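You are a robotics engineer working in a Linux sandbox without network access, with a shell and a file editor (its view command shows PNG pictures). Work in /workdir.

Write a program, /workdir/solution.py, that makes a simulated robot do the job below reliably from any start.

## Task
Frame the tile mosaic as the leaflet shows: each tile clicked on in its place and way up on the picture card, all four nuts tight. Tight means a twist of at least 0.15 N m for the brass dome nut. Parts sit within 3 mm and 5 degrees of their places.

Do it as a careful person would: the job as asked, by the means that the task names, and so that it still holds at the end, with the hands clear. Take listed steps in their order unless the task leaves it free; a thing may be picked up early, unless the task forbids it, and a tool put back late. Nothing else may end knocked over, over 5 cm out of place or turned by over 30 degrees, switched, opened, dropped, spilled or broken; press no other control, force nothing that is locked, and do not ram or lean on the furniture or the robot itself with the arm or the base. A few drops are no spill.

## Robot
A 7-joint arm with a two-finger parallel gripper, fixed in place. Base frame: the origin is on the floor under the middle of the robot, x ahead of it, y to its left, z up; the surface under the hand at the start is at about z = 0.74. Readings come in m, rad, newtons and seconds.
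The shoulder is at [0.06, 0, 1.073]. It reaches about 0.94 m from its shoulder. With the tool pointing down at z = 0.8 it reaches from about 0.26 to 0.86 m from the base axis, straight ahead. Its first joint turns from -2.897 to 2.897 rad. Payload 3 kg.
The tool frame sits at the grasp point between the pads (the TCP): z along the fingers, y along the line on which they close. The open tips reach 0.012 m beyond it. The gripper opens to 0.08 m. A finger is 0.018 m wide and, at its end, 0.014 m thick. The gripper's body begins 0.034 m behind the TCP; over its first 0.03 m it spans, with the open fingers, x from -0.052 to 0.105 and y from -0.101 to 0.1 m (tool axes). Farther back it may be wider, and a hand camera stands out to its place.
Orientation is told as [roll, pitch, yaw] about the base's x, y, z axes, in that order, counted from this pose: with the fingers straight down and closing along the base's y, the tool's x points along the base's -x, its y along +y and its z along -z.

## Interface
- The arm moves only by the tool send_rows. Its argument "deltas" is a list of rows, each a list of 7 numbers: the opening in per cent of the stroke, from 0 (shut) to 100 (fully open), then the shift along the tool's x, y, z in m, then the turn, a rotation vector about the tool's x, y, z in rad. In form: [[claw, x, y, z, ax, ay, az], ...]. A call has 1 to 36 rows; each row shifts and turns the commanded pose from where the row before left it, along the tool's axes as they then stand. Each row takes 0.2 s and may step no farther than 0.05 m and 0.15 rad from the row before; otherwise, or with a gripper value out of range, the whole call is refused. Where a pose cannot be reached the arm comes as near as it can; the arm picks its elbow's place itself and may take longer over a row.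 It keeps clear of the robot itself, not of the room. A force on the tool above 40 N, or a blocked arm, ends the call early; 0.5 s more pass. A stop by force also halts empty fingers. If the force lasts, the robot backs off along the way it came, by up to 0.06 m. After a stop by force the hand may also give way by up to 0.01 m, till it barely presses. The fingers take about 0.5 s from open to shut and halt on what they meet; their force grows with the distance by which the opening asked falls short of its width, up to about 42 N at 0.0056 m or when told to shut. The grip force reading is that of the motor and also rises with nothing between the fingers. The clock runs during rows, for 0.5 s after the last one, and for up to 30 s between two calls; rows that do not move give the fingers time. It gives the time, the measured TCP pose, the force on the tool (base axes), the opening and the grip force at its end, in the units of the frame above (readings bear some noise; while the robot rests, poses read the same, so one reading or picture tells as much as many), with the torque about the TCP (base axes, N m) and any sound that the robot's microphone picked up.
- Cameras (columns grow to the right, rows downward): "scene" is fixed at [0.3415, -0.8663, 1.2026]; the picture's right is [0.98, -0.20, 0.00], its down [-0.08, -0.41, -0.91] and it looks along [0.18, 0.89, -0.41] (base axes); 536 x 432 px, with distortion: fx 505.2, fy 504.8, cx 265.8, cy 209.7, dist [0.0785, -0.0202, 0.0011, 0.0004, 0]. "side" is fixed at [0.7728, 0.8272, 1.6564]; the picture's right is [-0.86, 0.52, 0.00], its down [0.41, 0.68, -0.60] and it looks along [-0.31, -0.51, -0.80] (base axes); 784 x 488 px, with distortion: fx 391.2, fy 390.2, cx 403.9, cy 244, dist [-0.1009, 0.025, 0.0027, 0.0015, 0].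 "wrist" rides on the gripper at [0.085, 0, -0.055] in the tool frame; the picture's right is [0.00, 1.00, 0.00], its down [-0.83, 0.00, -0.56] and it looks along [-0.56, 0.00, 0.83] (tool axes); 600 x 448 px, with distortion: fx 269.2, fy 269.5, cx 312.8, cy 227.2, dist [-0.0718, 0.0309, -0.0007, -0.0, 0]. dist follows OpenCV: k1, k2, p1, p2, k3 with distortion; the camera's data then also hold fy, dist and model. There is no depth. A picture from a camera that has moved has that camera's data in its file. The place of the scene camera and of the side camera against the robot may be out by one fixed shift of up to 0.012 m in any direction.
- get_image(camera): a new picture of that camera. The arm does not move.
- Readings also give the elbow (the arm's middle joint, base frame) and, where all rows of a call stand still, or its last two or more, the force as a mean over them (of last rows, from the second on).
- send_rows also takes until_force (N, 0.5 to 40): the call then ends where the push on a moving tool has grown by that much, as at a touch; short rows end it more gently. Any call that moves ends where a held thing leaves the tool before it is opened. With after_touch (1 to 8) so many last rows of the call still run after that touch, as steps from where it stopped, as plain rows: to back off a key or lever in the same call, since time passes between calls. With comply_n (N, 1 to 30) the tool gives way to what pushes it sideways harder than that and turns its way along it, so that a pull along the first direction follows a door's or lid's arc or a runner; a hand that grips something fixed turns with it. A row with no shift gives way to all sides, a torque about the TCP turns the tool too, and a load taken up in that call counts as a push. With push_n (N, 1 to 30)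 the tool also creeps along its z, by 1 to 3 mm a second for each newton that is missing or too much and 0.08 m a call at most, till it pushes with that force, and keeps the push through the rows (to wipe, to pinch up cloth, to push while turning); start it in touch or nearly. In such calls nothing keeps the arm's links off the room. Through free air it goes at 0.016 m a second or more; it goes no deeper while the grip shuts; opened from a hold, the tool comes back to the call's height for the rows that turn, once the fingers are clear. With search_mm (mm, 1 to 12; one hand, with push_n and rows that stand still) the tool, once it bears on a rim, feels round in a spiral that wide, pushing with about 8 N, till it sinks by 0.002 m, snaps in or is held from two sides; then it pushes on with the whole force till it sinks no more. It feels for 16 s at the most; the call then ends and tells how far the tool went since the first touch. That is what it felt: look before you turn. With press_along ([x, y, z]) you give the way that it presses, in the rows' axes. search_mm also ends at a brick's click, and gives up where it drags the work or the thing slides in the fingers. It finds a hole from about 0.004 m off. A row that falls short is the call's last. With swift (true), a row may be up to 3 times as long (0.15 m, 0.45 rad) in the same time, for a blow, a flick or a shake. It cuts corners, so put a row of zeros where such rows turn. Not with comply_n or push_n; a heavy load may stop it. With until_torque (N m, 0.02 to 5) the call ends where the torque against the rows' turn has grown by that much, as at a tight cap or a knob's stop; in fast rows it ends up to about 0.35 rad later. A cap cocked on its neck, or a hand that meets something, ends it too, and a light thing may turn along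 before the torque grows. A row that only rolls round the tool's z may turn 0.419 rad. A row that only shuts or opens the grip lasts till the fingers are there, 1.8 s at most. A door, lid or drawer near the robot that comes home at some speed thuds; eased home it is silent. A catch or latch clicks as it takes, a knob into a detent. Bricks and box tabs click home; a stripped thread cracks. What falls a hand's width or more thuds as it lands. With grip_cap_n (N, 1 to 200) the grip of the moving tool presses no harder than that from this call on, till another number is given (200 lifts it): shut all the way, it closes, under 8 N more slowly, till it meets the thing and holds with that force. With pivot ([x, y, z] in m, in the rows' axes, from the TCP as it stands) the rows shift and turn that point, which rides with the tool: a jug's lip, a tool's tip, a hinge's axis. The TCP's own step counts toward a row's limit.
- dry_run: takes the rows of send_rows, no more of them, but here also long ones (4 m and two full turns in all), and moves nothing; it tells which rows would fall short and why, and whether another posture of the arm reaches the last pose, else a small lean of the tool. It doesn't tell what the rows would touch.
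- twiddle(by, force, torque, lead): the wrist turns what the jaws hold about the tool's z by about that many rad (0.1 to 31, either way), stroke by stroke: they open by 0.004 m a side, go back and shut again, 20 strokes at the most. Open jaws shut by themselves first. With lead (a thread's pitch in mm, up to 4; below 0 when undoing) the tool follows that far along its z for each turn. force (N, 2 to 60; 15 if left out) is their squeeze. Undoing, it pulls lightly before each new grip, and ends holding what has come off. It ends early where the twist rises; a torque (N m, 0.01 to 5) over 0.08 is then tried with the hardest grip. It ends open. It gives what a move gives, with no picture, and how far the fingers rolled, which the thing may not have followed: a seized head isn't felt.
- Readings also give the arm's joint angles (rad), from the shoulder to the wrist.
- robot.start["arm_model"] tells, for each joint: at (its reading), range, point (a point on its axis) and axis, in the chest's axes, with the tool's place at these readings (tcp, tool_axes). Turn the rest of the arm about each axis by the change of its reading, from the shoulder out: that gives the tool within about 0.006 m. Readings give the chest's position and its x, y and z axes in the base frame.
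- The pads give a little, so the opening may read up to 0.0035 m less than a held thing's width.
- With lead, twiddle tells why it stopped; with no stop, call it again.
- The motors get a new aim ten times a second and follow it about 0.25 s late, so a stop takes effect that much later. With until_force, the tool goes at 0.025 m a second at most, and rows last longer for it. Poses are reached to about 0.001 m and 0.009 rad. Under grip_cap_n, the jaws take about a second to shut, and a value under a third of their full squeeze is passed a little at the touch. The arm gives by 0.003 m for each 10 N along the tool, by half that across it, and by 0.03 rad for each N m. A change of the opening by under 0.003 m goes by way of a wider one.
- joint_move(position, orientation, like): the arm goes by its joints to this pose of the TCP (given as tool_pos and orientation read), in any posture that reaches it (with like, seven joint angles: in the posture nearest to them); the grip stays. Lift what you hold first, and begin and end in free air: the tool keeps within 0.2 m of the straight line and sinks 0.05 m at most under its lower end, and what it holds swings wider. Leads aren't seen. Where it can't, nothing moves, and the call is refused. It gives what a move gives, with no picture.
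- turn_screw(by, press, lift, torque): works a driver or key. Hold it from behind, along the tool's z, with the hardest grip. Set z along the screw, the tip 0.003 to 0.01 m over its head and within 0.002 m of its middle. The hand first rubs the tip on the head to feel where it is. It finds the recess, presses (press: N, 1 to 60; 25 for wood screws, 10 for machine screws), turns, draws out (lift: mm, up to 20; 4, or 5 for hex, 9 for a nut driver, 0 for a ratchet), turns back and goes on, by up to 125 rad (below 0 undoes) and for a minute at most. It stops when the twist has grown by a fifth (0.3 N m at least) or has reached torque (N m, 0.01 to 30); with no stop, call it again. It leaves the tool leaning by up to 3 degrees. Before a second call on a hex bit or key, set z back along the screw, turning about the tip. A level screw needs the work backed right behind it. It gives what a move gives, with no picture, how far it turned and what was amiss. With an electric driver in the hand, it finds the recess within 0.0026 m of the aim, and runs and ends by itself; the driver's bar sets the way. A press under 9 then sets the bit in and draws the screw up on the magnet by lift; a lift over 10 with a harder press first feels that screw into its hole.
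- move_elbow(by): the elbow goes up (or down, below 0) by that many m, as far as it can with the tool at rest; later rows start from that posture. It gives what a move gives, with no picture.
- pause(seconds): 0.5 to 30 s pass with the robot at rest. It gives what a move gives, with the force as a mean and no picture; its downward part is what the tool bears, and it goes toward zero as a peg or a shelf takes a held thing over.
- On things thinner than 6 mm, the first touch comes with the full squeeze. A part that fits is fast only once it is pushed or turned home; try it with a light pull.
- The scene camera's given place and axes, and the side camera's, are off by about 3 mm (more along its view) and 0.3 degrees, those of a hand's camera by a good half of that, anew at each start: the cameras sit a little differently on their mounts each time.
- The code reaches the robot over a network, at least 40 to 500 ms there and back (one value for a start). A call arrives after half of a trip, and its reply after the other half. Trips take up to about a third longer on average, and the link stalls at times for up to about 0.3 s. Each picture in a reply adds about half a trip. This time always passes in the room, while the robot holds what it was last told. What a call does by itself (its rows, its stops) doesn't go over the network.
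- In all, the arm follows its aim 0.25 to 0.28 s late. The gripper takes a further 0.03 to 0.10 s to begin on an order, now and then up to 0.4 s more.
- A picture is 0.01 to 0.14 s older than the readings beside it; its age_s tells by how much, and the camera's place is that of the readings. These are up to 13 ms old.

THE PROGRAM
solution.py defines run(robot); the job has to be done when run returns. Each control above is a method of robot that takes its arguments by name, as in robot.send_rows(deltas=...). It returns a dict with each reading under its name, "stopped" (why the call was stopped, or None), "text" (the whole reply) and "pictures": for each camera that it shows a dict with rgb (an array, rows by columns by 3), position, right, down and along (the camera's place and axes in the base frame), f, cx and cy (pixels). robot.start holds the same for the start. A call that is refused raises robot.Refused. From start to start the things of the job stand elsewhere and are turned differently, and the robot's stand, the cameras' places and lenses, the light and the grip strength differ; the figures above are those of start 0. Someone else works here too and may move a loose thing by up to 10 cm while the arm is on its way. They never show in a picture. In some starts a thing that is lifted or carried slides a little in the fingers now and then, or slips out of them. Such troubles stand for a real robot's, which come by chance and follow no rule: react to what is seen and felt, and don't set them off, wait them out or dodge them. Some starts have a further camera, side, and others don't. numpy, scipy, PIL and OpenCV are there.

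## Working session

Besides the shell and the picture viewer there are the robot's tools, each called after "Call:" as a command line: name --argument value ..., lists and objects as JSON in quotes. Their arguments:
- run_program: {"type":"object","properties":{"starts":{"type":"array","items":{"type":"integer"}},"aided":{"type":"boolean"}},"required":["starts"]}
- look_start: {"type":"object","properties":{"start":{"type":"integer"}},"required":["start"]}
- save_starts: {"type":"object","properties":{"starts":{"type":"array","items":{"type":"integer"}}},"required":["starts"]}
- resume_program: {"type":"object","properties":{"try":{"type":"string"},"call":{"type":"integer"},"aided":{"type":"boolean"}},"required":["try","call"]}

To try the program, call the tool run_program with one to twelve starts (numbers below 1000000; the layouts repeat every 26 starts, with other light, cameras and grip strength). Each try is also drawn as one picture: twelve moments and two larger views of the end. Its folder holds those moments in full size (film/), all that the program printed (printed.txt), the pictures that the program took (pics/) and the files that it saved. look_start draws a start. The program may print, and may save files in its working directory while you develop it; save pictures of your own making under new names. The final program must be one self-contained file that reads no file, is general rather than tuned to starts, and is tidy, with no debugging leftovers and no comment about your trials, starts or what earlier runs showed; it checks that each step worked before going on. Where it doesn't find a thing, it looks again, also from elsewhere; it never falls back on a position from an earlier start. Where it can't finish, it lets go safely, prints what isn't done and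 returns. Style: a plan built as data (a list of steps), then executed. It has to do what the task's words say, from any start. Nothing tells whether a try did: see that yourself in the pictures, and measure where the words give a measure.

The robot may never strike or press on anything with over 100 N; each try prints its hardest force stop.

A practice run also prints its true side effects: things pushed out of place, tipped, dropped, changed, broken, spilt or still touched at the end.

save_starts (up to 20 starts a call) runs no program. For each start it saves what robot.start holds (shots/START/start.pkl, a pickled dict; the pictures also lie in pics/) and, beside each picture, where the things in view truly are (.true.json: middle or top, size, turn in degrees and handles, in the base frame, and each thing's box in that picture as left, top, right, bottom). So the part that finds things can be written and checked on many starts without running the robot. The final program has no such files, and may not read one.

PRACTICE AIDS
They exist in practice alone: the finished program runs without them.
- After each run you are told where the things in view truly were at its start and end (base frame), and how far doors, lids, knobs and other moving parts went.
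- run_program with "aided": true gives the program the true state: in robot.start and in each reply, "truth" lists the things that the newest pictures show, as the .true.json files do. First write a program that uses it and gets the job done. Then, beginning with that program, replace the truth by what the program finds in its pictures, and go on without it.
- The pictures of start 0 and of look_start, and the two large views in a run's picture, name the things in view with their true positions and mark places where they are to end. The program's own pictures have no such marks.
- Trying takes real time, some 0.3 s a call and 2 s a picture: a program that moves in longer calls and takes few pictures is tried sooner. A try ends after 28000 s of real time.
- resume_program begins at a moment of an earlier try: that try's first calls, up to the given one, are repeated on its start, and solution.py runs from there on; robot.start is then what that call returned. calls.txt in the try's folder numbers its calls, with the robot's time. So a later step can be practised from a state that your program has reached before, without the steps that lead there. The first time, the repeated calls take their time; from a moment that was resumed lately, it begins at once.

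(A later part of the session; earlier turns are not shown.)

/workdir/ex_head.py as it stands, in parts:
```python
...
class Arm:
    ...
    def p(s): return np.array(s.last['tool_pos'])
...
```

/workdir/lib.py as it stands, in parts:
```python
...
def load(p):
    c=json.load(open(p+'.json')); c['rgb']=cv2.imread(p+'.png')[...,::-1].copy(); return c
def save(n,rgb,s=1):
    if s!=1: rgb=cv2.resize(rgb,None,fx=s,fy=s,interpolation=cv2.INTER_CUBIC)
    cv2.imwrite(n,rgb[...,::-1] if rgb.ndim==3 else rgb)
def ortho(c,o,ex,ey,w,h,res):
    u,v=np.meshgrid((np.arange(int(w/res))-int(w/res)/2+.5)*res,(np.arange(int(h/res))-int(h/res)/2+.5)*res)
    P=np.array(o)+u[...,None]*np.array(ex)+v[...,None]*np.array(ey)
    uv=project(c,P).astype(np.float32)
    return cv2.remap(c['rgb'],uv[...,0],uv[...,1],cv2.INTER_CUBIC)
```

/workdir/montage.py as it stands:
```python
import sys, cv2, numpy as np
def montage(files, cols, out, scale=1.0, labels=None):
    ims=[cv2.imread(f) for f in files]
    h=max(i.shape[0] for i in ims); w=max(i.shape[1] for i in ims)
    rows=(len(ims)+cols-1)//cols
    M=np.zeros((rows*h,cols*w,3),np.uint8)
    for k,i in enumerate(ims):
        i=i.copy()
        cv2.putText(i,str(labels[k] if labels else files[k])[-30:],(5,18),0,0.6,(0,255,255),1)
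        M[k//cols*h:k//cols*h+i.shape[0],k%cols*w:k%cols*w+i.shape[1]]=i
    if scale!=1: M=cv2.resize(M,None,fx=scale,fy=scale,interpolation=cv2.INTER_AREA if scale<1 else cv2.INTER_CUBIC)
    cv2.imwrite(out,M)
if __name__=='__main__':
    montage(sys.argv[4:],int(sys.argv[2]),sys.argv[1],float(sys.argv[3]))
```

```bash
cd /workdir; ls -R runs/003_start0 | head -80; head -30 runs/003_start0/printed.txt; head -20 runs/003_start0/calls.txt
```

```text
runs/003_start0:
calls.txt
film
film.png
pics
printed.txt
solution.py

runs/003_start0/film:
00_0s.png
01_5s.png
02_5s.png
03_11s.png
04_11s.png
05_18s.png
06_18s.png
07_23s.png
08_23s.png
09_30s.png
10_30s.png
11_33s.png

runs/003_start0/pics:
000_scene.json
000_scene.png
000_side.json
000_side.png
000_wrist.json
000_wrist.png
002_wrist.json
002_wrist.png
004_wrist.json
004_wrist.png
007_wrist.json
007_wrist.png
009_wrist.json
009_wrist.png
011_wrist.json
011_wrist.png
013_wrist.json
013_wrist.png
016_wrist.json
016_wrist.png
018_wrist.json
018_wrist.png
020_wrist.json
020_wrist.png
022_wrist.json
022_wrist.png
026_wrist.json
026_wrist.png
028_wrist.json
028_wrist.png
031_wrist.json
031_wrist.png
033_wrist.json
033_wrist.png
035_wrist.json
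035_wrist.png
038_wrist.json
038_wrist.png
040_wrist.json
040_wrist.png
042_wrist.json
042_wrist.png
go [0.5 0.3 1. ] t 1.4 p [0.502, 0.3007, 1.0021] o [-0.004, 0.002, 0.0] F [0.7, -0.6, 0.5] M [-0.03, 0.0, -0.01] w 0.0801 g 0.0 stop None pics []
t: 1.4
tool_pos: [0.502, 0.3007, 1.0021]
orientation: [-0.004, 0.002, 0.0]
force: [0.7, -0.6, 0.5]
moment: [-0.03, 0.0, -0.01]
width: 0.0801
grip_force: 0.0
joint angles: [0.492, 0.044, 0.106, 2.203, -0.007, 0.899, 0.604]
elbow: [0.1408, 0.0536, 1.3855]
joints allow a turn about the tool's z of: [1.396, -4.189]
chest position: [0.0001, 0.0001, 1.0731]
chest axes: [[1.0, 0.0, 0.0001], [0.0, 1.0, 0.0001], [-0.0001, -0.0001, 1.0]]
dict_keys(['stopped', 'text', 't', 'tool_pos', 'orientation', 'force', 'moment', 'width', 'grip_force', 'joint angles', 'elbow', "joints allow a turn about the tool's z of", 'chest position', 'chest axes', 'pictures'])
taken
dict_keys(['stopped', 'text', 'taken', 'pictures'])
go [0.7285 0.4158 1.0025] t 3.4 p [0.7268, 0.4153, 1.001] o [0.003, -0.546, 0.1] F [0.1, 0.1, 0.0] M [0.0, -0.01, 0.02] w 0.0801 g 0.1 stop None pics []
go [0.8549 0.5699 0.9783] t 5.4 p [0.7969, 0.4996, 0.9893] o [0.004, -0.555, 0.093] F [0.4, -0.3, 0.2] M [0.02, 0.04, -0.02] w 0.0801 g 0.1 stop None pics []
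go [0.8643 0.4803 0.9783] t 6.5 p [0.7977, 0.498, 0.9885] o [0.004, -0.555, 0.093] F [0.0, 0.3, -0.3] M [0.01, -0.02, 0.0] w 0.0801 g 0.0 stop None pics []
go [0.8747 0.3808 0.9783] t 8.2 p [0.8722, 0.3796, 0.9797] o [0.002, -0.552, 0.101] F [-0.2, 0.6, -0.9] M [0.04, -0.04, -0.01] w 0.0801 g 0.0 stop None pics []
go [0.884  0.2913 0.9783] t 9.5 p [0.8856, 0.2924, 0.9776] o [0.003, -0.548, 0.103] F [0.2, 1.2, -0.5] M [-0.04, 0.0, 0.0] w 0.0801 g 0.0 stop None pics []
go [0.8293 0.2855 0.8831] t 11.0 p [0.8298, 0.2877, 0.8833] o [-0.007, -0.551, 0.107] F [-0.2, -0.4, 0.6] M [-0.03, 0.02, 0.02] w 0.0801 g 0.0 stop None pics []
go [0.82   0.3751 0.8831] t 13.0 p [0.8229, 0.3744, 0.8841] o [0.004, -0.55, 0.094] F [0.2, 0.8, 0.2] M [0.02, 0.07, 0.03] w 0.0801 g 0.0 stop None pics []
go [0.8096 0.4746 0.8831] t 14.4 p [0.8073, 0.4734, 0.8836] o [0.002, -0.548, 0.094] F [1.1, 0.1, 1.1] M [0.0, 0.03, 0.0] w 0.0801 g 0.1 stop None pics []
go [0.8002 0.5641 0.8831] t 15.7 p [0.8041, 0.4882, 0.8819] o [-0.002, -0.548, 0.1] F [0.9, 0.8, 0.7] M [0.01, -0.01, -0.01] w 0.0801 g 0.2 stop None pics []
go [0.7285 0.4158 1.0025] t 17.9 p [0.729, 0.4146, 1.0034] o [0.0, -0.55, 0.1] F [-0.4, -0.8, 0.6] M [-0.02, 0.04, 0.01] w 0.0801 g 0.1 stop None pics []
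go [0.782  0.     0.9375] t 20.5 p [0.783, 0.0019, 0.9371] o [0.003, -0.552, -0.002] F [0.1, 0.3, -0.3] M [-0.05, 0.01, -0.04] w 0.0801 g 0.1 stop None pics []
go [0.8422 0.09   0.9025] t 22.0 p [0.8399, 0.0898, 0.9004] o [0.0, -0.552, -0.002] F [-0.5, 0.7, 0.6] M [-0.01, 0.03, 0.0] w 0.0801 g 0.1 stop None pics []
go [0.8422 0.     0.9025] t 23.2 p [0.8426, 0.0015, 0.9036] o [0.002, -0.543, 0.004] F [0.6, 0.0, 0.1] M [-0.01, 0.01, -0.04] w 0.0801 g 0.0 stop None pics []
go [ 0.8422 -0.09    0.9025] t 24.6 p [0.844, -0.0922, 0.901] o [0.0, -0.552, 0.005] F [1.5, 1.6, 1.0] M [-0.07, -0.03, -0.04] w 0.0801 g 0.0 stop None pics []
1 1.4 s send_rows
2 1.5 s get_image
3 3.4 s send_rows
4 3.5 s get_image
5 5.4 s send_rows
6 5.5 s get_image
7 6.5 s send_rows
8 6.6 s get_image
9 8.2 s send_rows
10 8.3 s get_image
11 9.5 s send_rows
12 9.6 s get_image
13 11.0 s send_rows
14 11.1 s get_image
15 13.0 s send_rows
16 13.1 s get_image
17 14.4 s send_rows
18 14.5 s get_image
19 15.7 s send_rows
20 15.8 s get_image
```

```bash
cd /workdir; python3 - <<'E'
import cv2,numpy as np
d='runs/003_start0/pics/'
def rot(n,s=2): 
    return cv2.resize(cv2.imread(d+n+'_wrist.png')[::-1,::-1],None,fx=s,fy=s,interpolation=cv2.INTER_CUBIC)
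cv2.imwrite('v/a.png',np.vstack([np.hstack([rot(n,1.6) for n in r]) for r in [('004','009'),('011','013')]]))
cv2.imwrite('v/b.png',np.vstack([np.hstack([rot(n,1.6) for n in r]) for r in [('016','018'),('020','022')]]))
cv2.imwrite('v/c.png',np.vstack([np.hstack([rot(n,1.6) for n in r]) for r in [('026','028'),('031','033')]]))
cv2.imwrite('v/d.png',np.vstack([np.hstack([rot(n,1.6) for n in r]) for r in [('035','038'),('040','042')]]))
E
```

```text
(no output)
```

View /workdir/v/a.png

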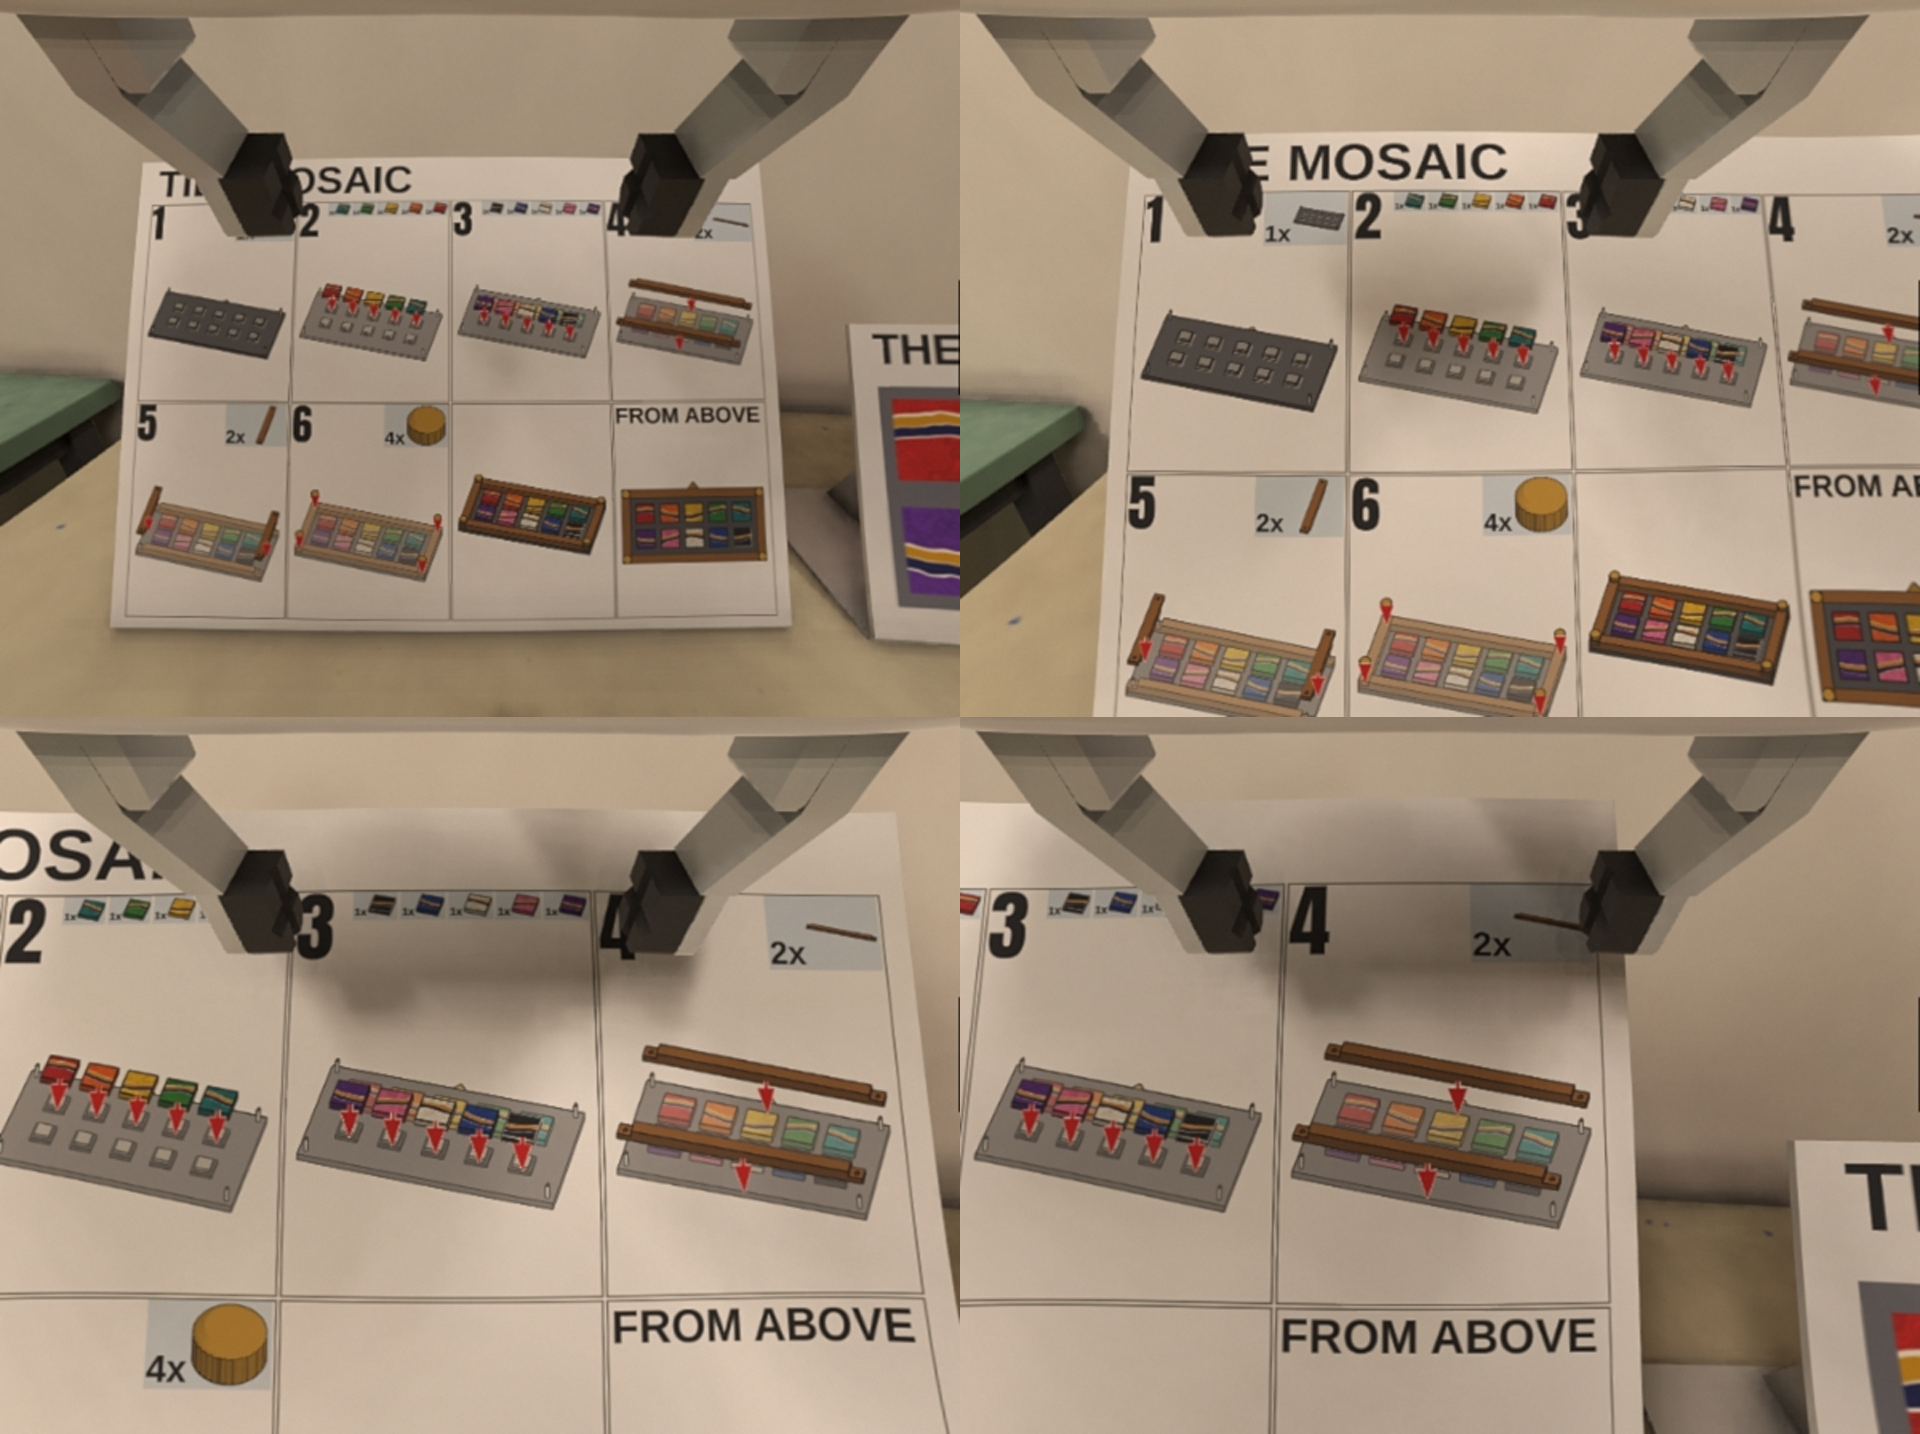

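View /workdir/v/b.png

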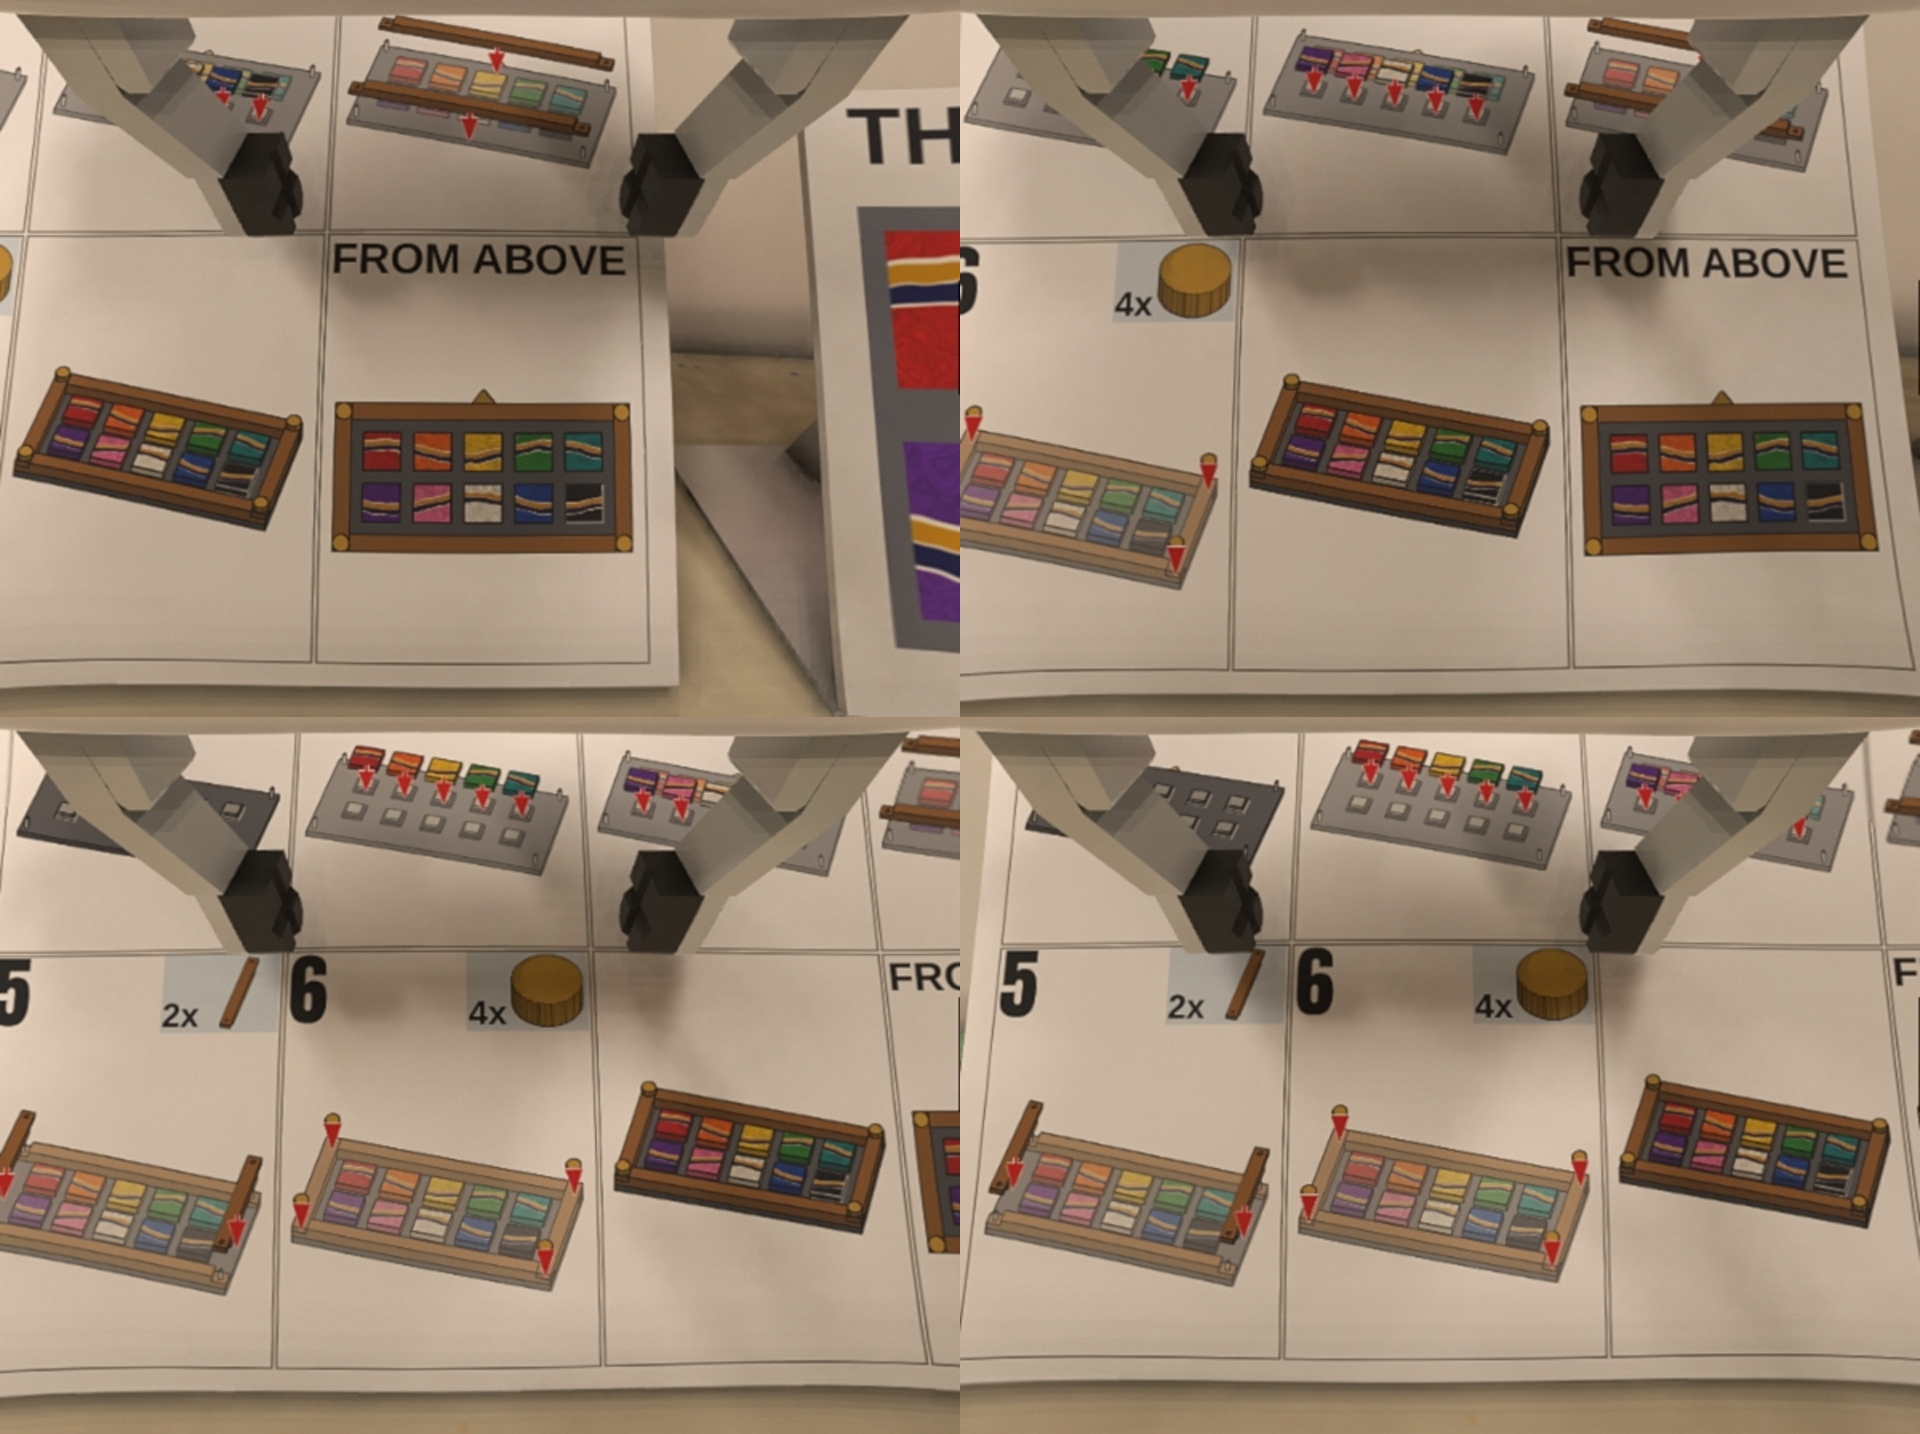

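View /workdir/v/c.png

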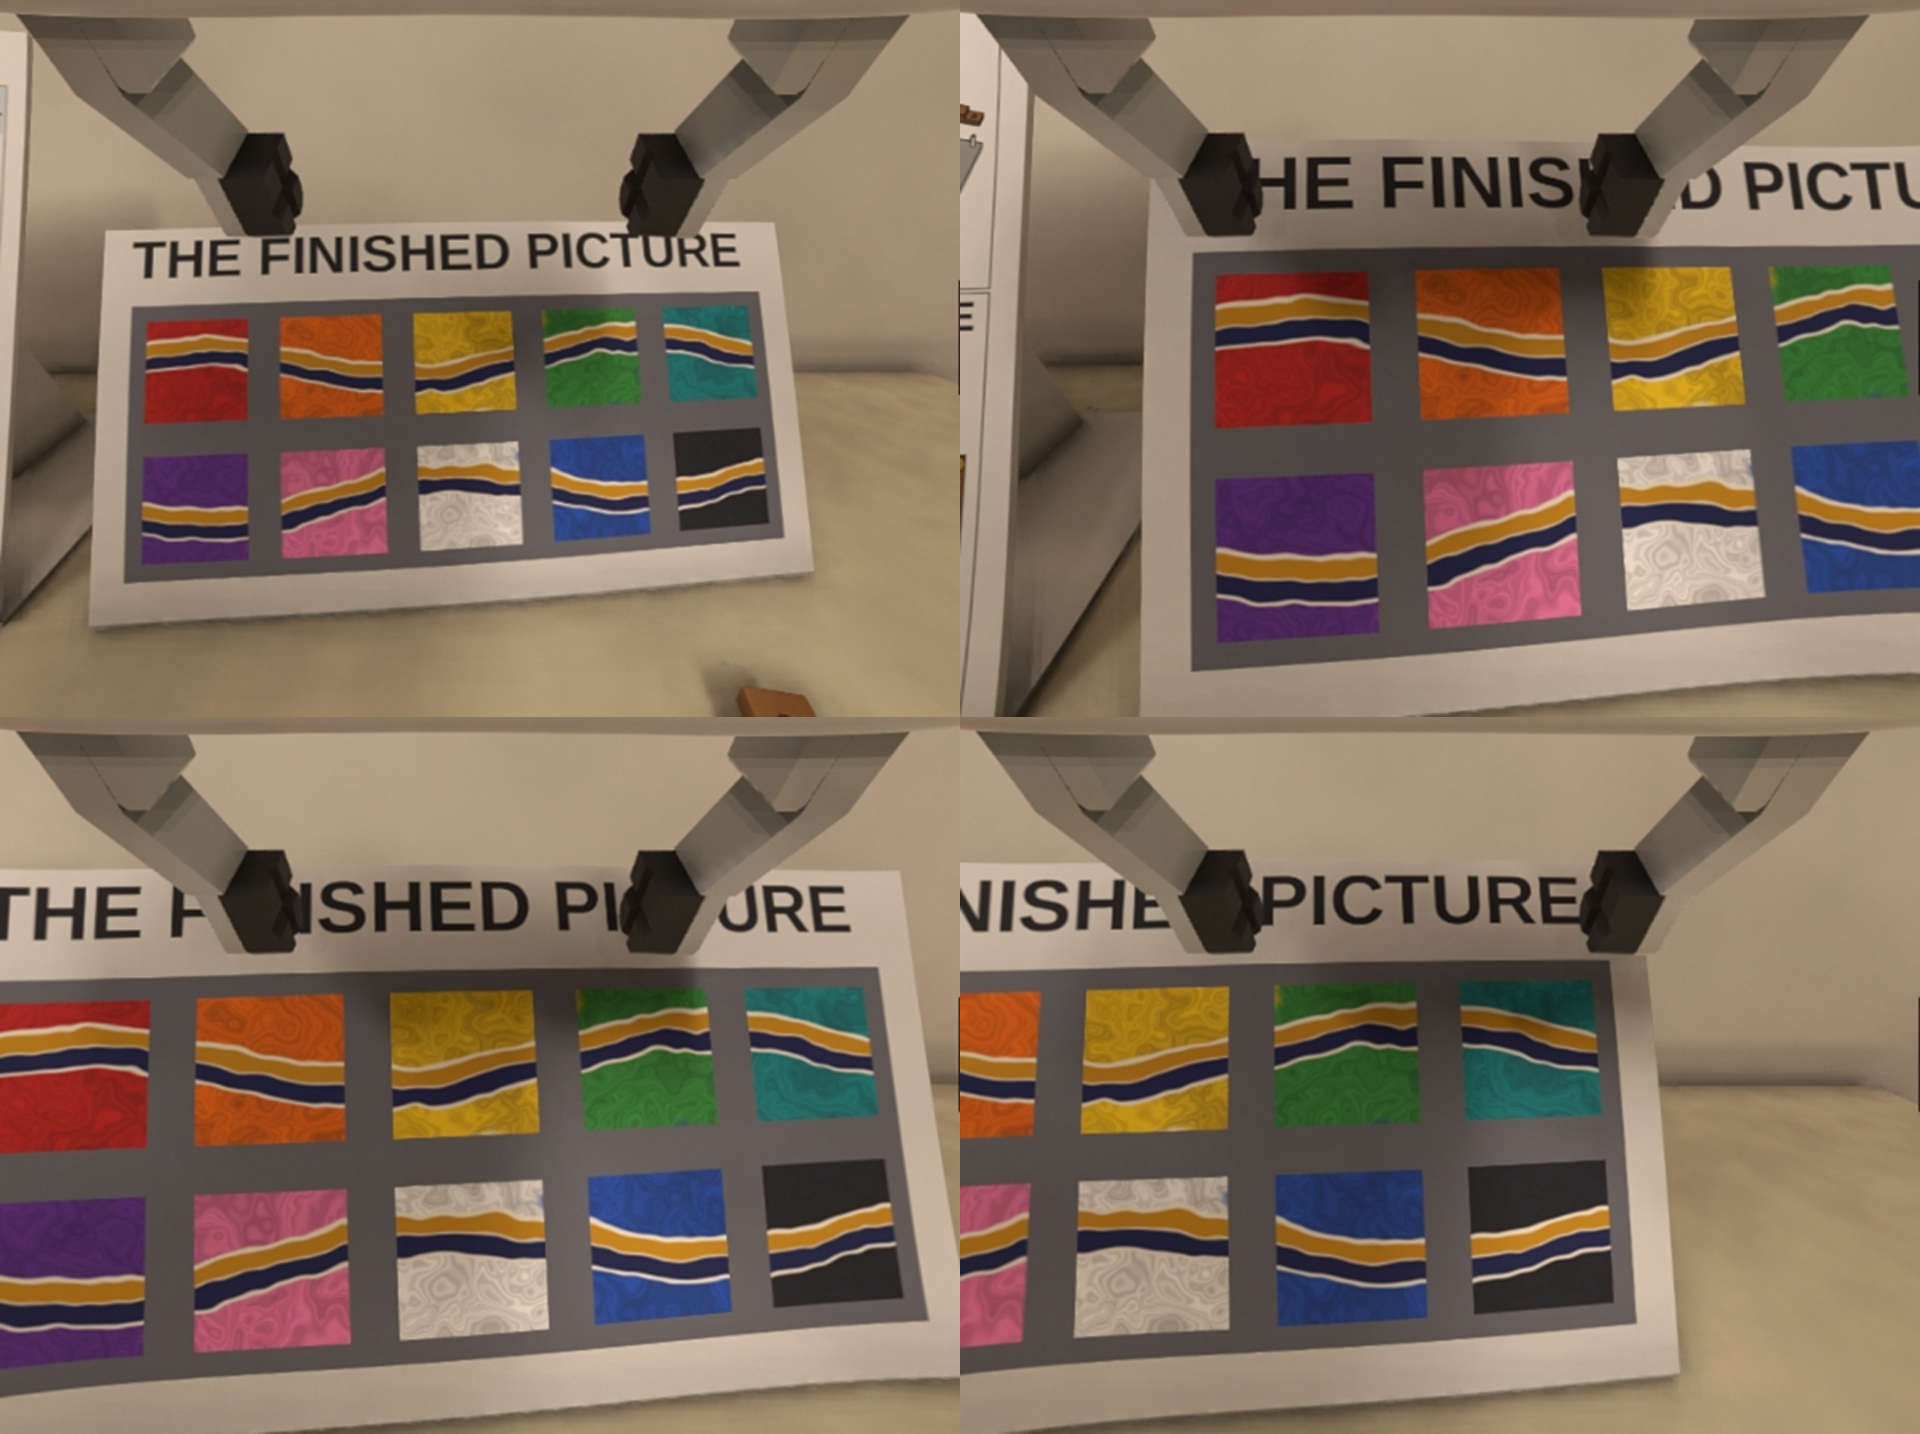

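View /workdir/v/d.png

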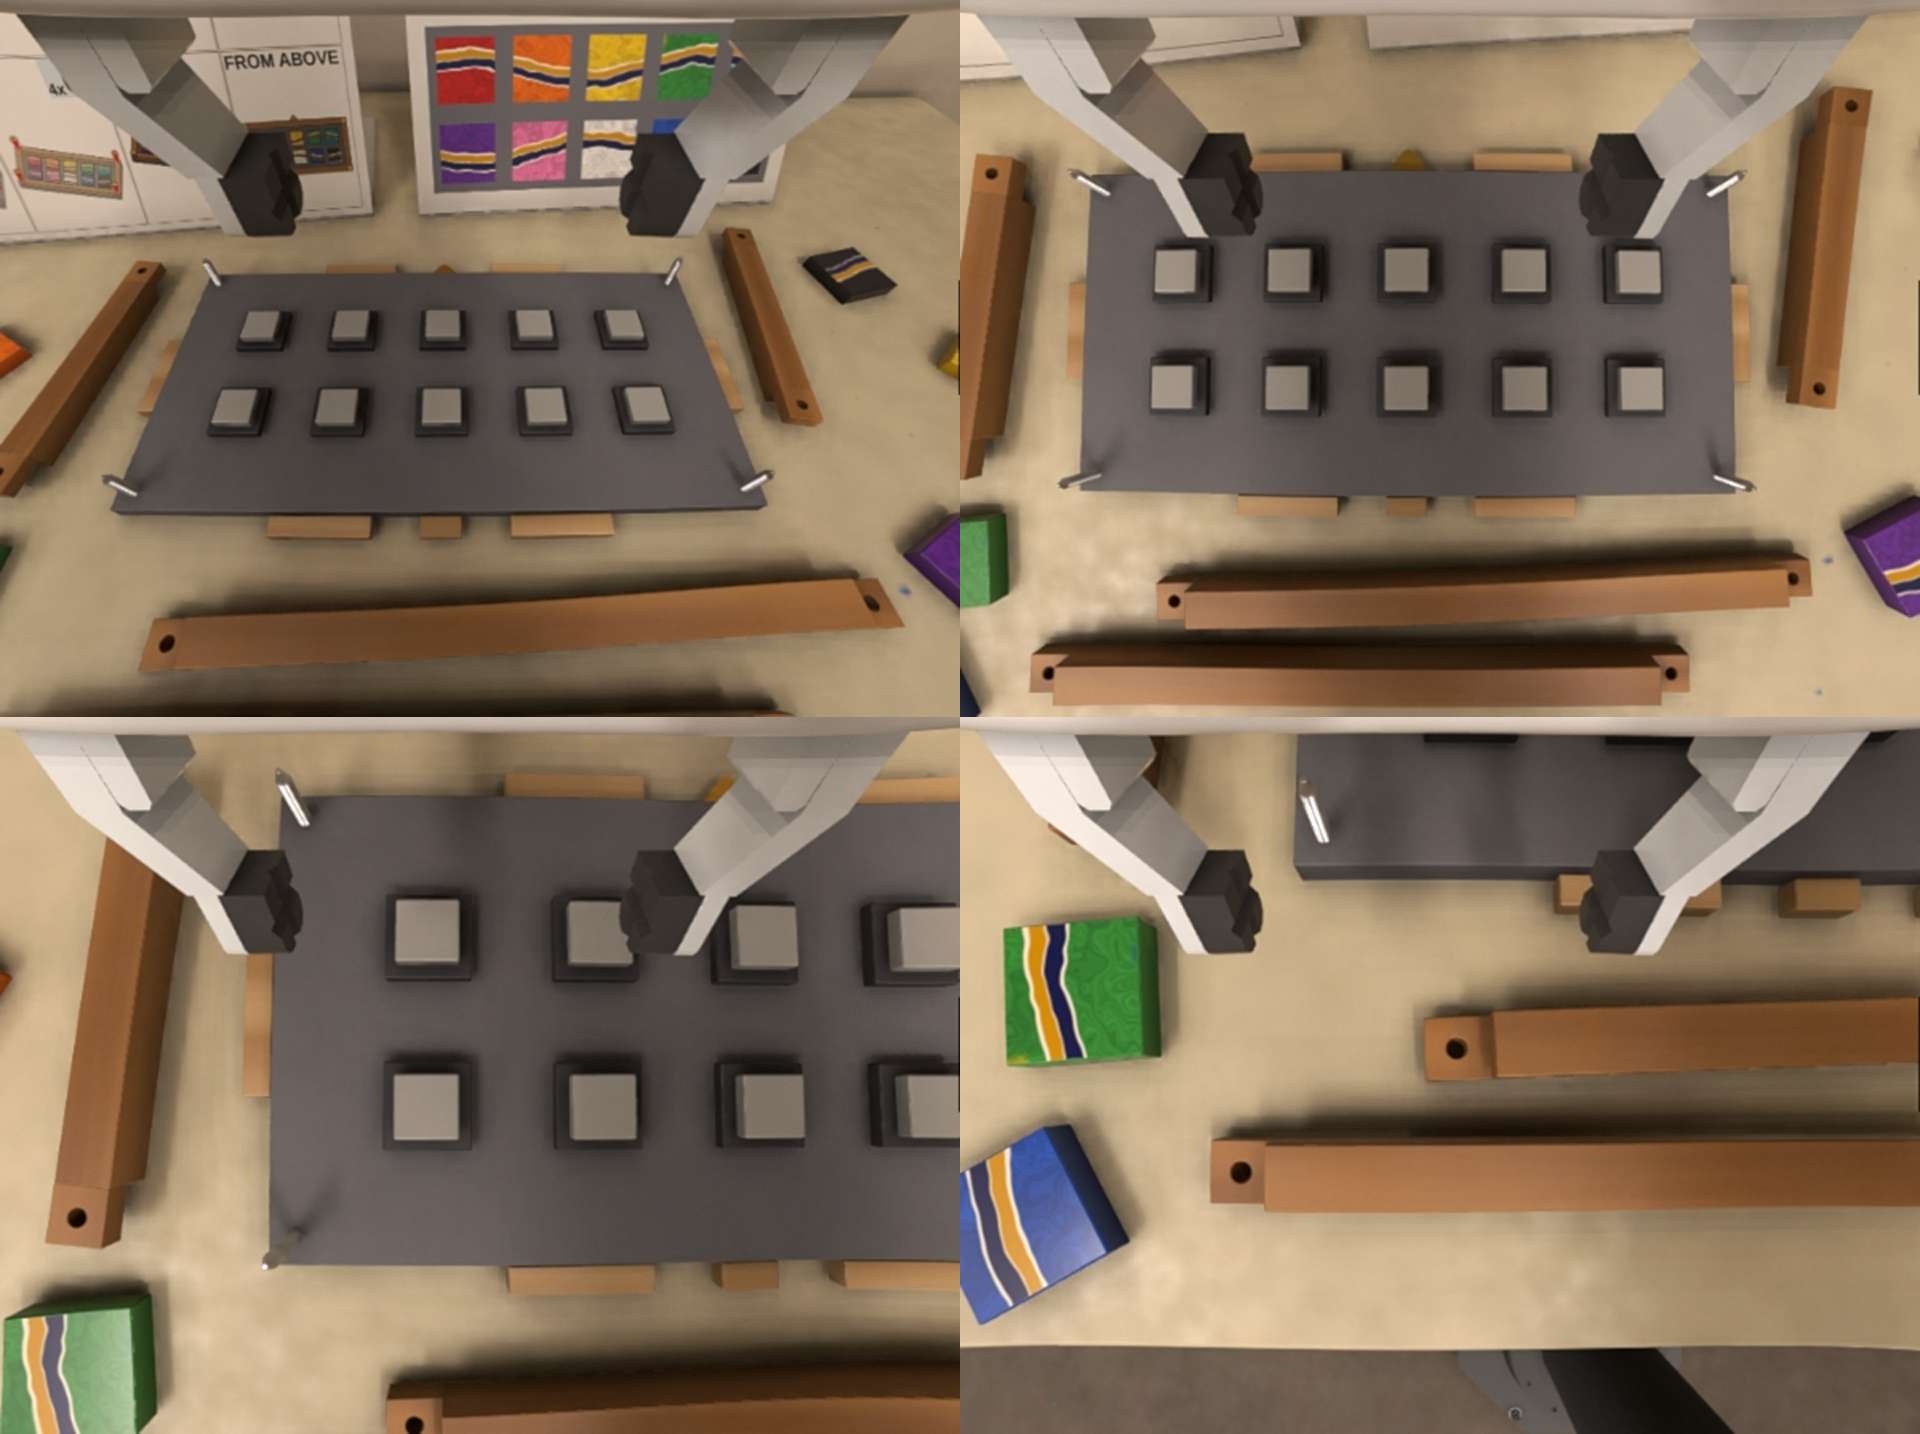

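```bash
cd /workdir; python3 - <<'E'
from lib import *
import glob
tiles=[]
for s in range(26):
    names={}
    for f in glob.glob(f'shots/{s}/pics/*.true.json'):
        for t in json.load(open(f))['things']: names[(t['name'],tuple(t['centre']))]=t
    T=list(names.values())
    r=np.array([np.hypot(t['centre'][0]-0.06,t['centre'][1]) for t in T])
    L=[t for t in T if t['name'].startswith('long')]
    print(s,'r',r.min().round(3),r.max().round(3),T[r.argmax()]['name'],[ (t['centre'][:2],t['yaw']) for t in L], set(t['tilt'] for t in T), set(tuple(t['size']) for t in T).__len__(), sorted(set(t['name'].split()[0] for t in T if 'tile' in t['name']))==sorted('red orange yellow green teal purple pink white'.split()))
E
python3 montage.py v/m2.png 6 0.6 shots/{9,10,11,12,13,14,15,16,17,18,19,20,21,22,23,24,25}/pics/000_scene.png
```

```text
0 r 0.404 0.87 teal poured tile [([0.423, 0.177], -90.0), ([0.472, 0.104], -88.0)] {0} 4 True
1 r 0.254 0.741 orange poured tile [([0.307, 0.218], -89.0), ([0.372, 0.016], -94.0)] {0} 4 True
2 r 0.372 0.79 pink poured tile [([0.348, -0.236], -136.0), ([0.413, -0.24], -134.0)] {0} 4 True
3 r 0.411 0.805 brass dome nut [([0.338, -0.303], -135.0), ([0.394, -0.336], -133.0)] {0} 4 True
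4 r 0.328 0.767 pink poured tile [([0.369, 0.109], -89.0), ([0.429, 0.038], -88.0)] {0} 4 True
5 r 0.378 0.875 yellow poured tile [([0.402, 0.162], -48.0), ([0.497, 0.162], -40.0)] {0} 4 True
6 r 0.385 0.804 orange poured tile [([0.42, 0.173], -91.0), ([0.484, 0.173], 93.0)] {0} 4 True
7 r 0.291 0.791 short frame rail [([0.311, -0.205], -134.0), ([0.352, -0.244], -134.0)] {0} 4 True
8 r 0.348 0.802 orange poured tile [([0.414, 0.109], -90.0), ([0.469, 0.108], -91.0)] {0} 4 True
9 r 0.271 0.804 brass dome nut [([0.292, -0.141], 41.0), ([0.351, -0.201], -134.0)] {0} 4 True
10 r 0.378 0.851 white poured tile [([0.364, 0.224], -43.0), ([0.517, 0.153], -42.0)] {0} 4 True
11 r 0.324 0.829 yellow poured tile [([0.321, -0.192], -134.0), ([0.328, -0.28], -139.0)] {0} 4 True
12 r 0.383 0.819 pink poured tile [([0.27, 0.32], -46.0), ([0.298, 0.382], -46.0)] {0} 4 True
13 r 0.384 0.816 brass dome nut [([0.375, 0.219], -44.0), ([0.438, 0.224], -45.0)] {0} 4 True
14 r 0.331 0.865 teal poured tile [([0.36, 0.198], -95.0), ([0.43, 0.154], -89.0)] {0} 4 True
15 r 0.416 0.846 brass dome nut [([0.46, 0.116], -85.0), ([0.538, 0.066], 92.0)] {0} 4 True
16 r 0.364 0.828 white poured tile [([0.277, 0.292], -48.0), ([0.337, 0.322], -45.0)] {0} 4 True
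17 r 0.334 0.789 brass dome nut [([0.179, 0.312], -45.0), ([0.292, 0.289], -51.0)] {0} 4 True
18 r 0.404 0.873 red poured tile [([0.46, 0.06], -90.0), ([0.526, -0.019], -94.0)] {0} 4 True
19 r 0.3 0.788 pink poured tile [([0.212, 0.259], -45.0), ([0.295, 0.27], -53.0)] {0} 4 True
20 r 0.397 0.857 teal poured tile [([0.429, 0.155], -88.0), ([0.495, 0.156], 91.0)] {0} 4 True
21 r 0.359 0.831 brass dome nut [([0.377, 0.168], -45.0), ([0.406, 0.257], -48.0)] {0} 4 True
22 r 0.327 0.75 pink poured tile [([0.361, -0.128], -134.0), ([0.361, -0.251], -138.0)] {0} 4 True
23 r 0.407 0.817 short frame rail [([0.396, 0.304], -88.0), ([0.494, 0.099], -89.0)] {0} 4 True
24 r 0.277 0.83 teal poured tile [([0.309, 0.207], -89.0), ([0.382, 0.232], -93.0)] {0} 4 True
25 r 0.326 0.845 teal poured tile [([0.342, 0.182], 97.0), ([0.442, 0.209], -89.0)] {0} 4 True
```

View /workdir/v/m2.png

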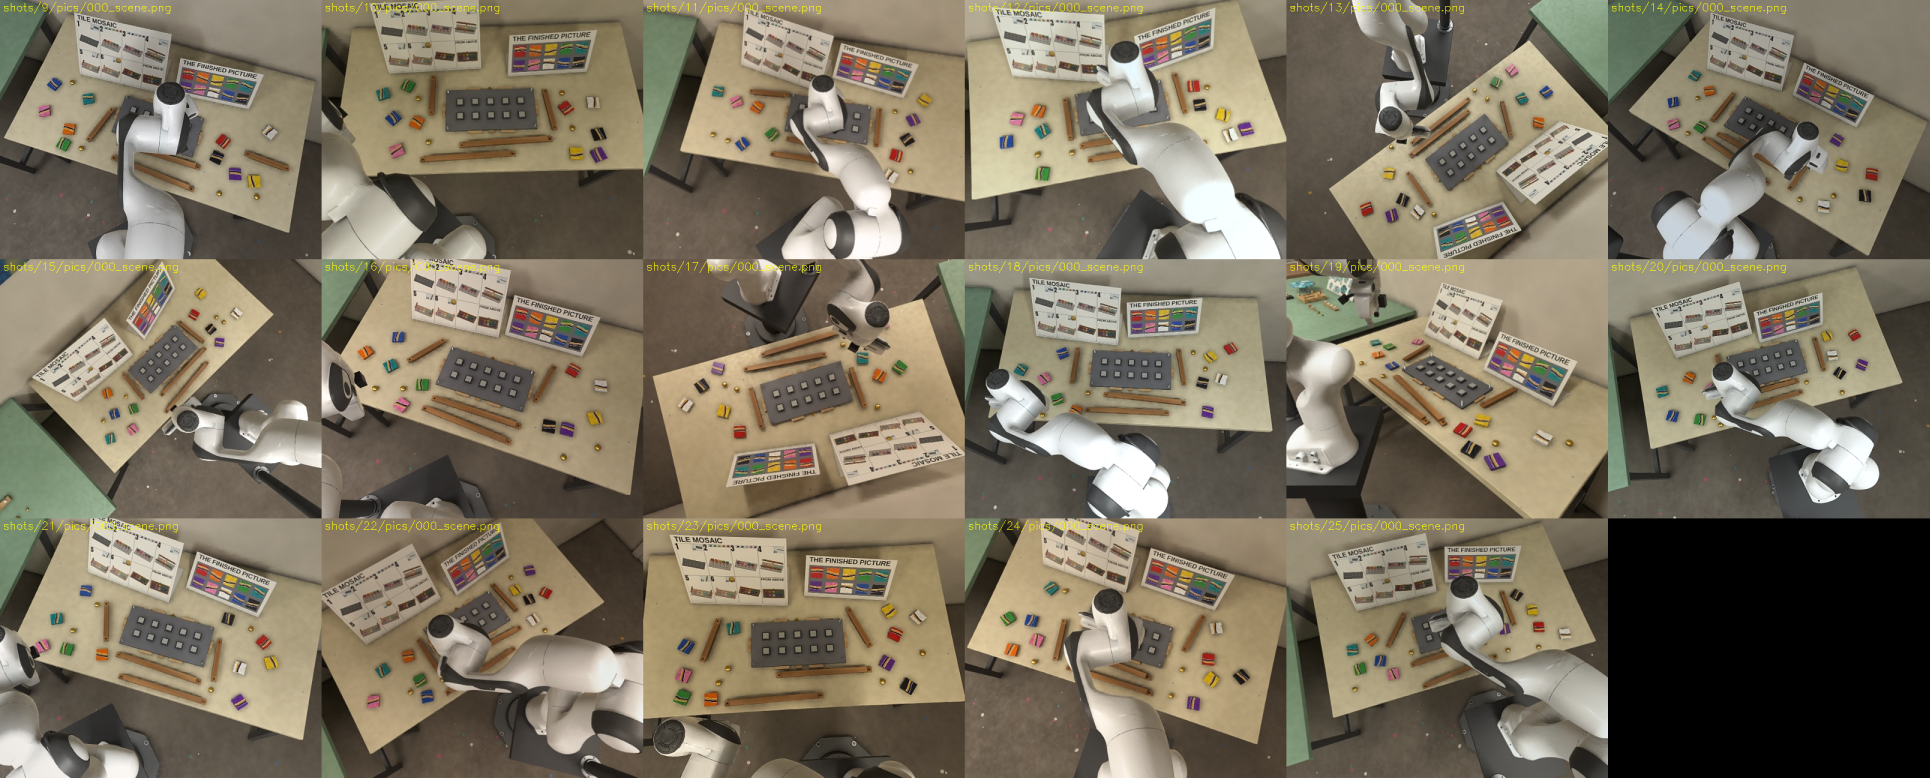

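```bash
cd /workdir; python3 - <<'E'
from lib import *
d='runs/003_start0/pics/'
C={n:load(d+n+'_wrist') for n in ['000','002','035','038','040','042']}
# stud tops by threshold
def studs(c,z):
    o=ortho(c,[0.62,0.14,z],[0,-1,0],[-1,0,0],0.46,0.26,0.0005)
    g=cv2.GaussianBlur(o.mean(2).astype(np.float32),(0,0),1)
    m=(g>np.median(g[160:360,200:700])*1.25).astype(np.uint8)
    n,l,st,ce=cv2.connectedComponentsWithStats(m)
    out=[]
    for i in range(1,n):
        if 1500<st[i,4]<3200 and abs(st[i,2]-st[i,3])<8:
            out.append([0.62-(ce[i,1]-259.5)*.0005,0.14-(ce[i,0]-459.5)*.0005,np.sqrt(st[i,4])*.5])
    return o,np.array(sorted(out,key=lambda p:(round(p[0]/0.07),p[1])))
np.set_printoptions(precision=4,suppress=True)
ims=[]
for n in ['000','035','038','040']:
  for z in (0.755,0.765):
    o,s=studs(C[n],z); print(n,z,s.T)
  ims.append(studs(C[n],0.752)[0])
save('v/a.png',np.vstack([np.hstack(ims[:2]),np.hstack(ims[2:])]))
E
```

```text
000 0.755 [[ 0.5984  0.5983  0.5992  0.5992  0.6668  0.6664  0.6668  0.6671]
 [ 0.0144  0.0823  0.2176  0.2853  0.0145  0.0822  0.2172  0.2853]
 [26.3486 26.3723 24.2281 24.3311 26.1343 26.3676 25.1744 25.0549]]
000 0.765 [[ 0.5882  0.5881  0.5883  0.589   0.589   0.6543  0.6539  0.6537  0.6544
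   0.6546]
 [ 0.0196  0.0853  0.1503  0.2161  0.2817  0.0197  0.0852  0.1503  0.2157
   0.2816]
 [25.2982 25.1942 24.8948 23.103  23.1679 24.8797 25.2537 25.2537 24.0624
  23.9165]]
035 0.755 [[ 0.6632  0.5955  0.6633  0.5953  0.5954  0.6636  0.5953  0.6638  0.5952
   0.6635]
 [ 0.0148  0.015   0.0829  0.083   0.1508  0.151   0.2191  0.2192  0.2875
   0.2877]
 [26.1677 25.6076 25.7633 25.2438 24.7639 24.5051 24.1868 24.1247 24.7386
  24.8143]]
035 0.765 [[ 0.5901  0.59    0.5903  0.5902  0.5899  0.6553  0.6554  0.6557  0.656
   0.6556]
 [ 0.0201  0.0853  0.1504  0.2161  0.2817  0.02    0.0852  0.1506  0.2162
   0.2819]
 [24.5967 24.5255 23.7697 23.1679 23.696  25.1446 24.7942 23.6749 23.254
  23.7802]]
038 0.755 [[ 0.5903  0.5905  0.5906  0.5903  0.5904  0.6585  0.6585  0.6585  0.6583
   0.6583]
 [ 0.0142  0.0823  0.1504  0.2188  0.2868  0.0143  0.0823  0.1504  0.2187
   0.2869]
 [25.015  24.2229 23.8485 24.367  25.0749 25.2091 24.3977 24.0468 24.1091
  24.97  ]]
038 0.765 [[ 0.5908  0.5909  0.591   0.5907  0.5909  0.656   0.6562  0.6562  0.6561
   0.656 ]
 [ 0.0196  0.0847  0.15    0.2157  0.281   0.0197  0.0848  0.15    0.2155
   0.2809]
 [23.8485 23.2809 22.9565 23.3666 24.0832 24.2178 23.484  23.2271 23.3613
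  24.1557]]
040 0.755 [[ 0.5903  0.5904  0.5903  0.6587  0.6591  0.6587  0.6592]
 [ 0.1457  0.2146  0.2831  0.0781  0.1455  0.2158  0.2831]
 [24.9249 24.97   25.1595 24.995  25.4362 23.6802 25.1297]]
040 0.765 [[ 0.5909  0.5908  0.5908  0.5907  0.6549  0.6553  0.655   0.6554]
 [ 0.0918  0.1534  0.218   0.2825  0.09    0.1532  0.2193  0.2824]
 [21.1365 23.7276 23.6379 23.7276 23.775  24.1247 22.5167 23.6854]]
```

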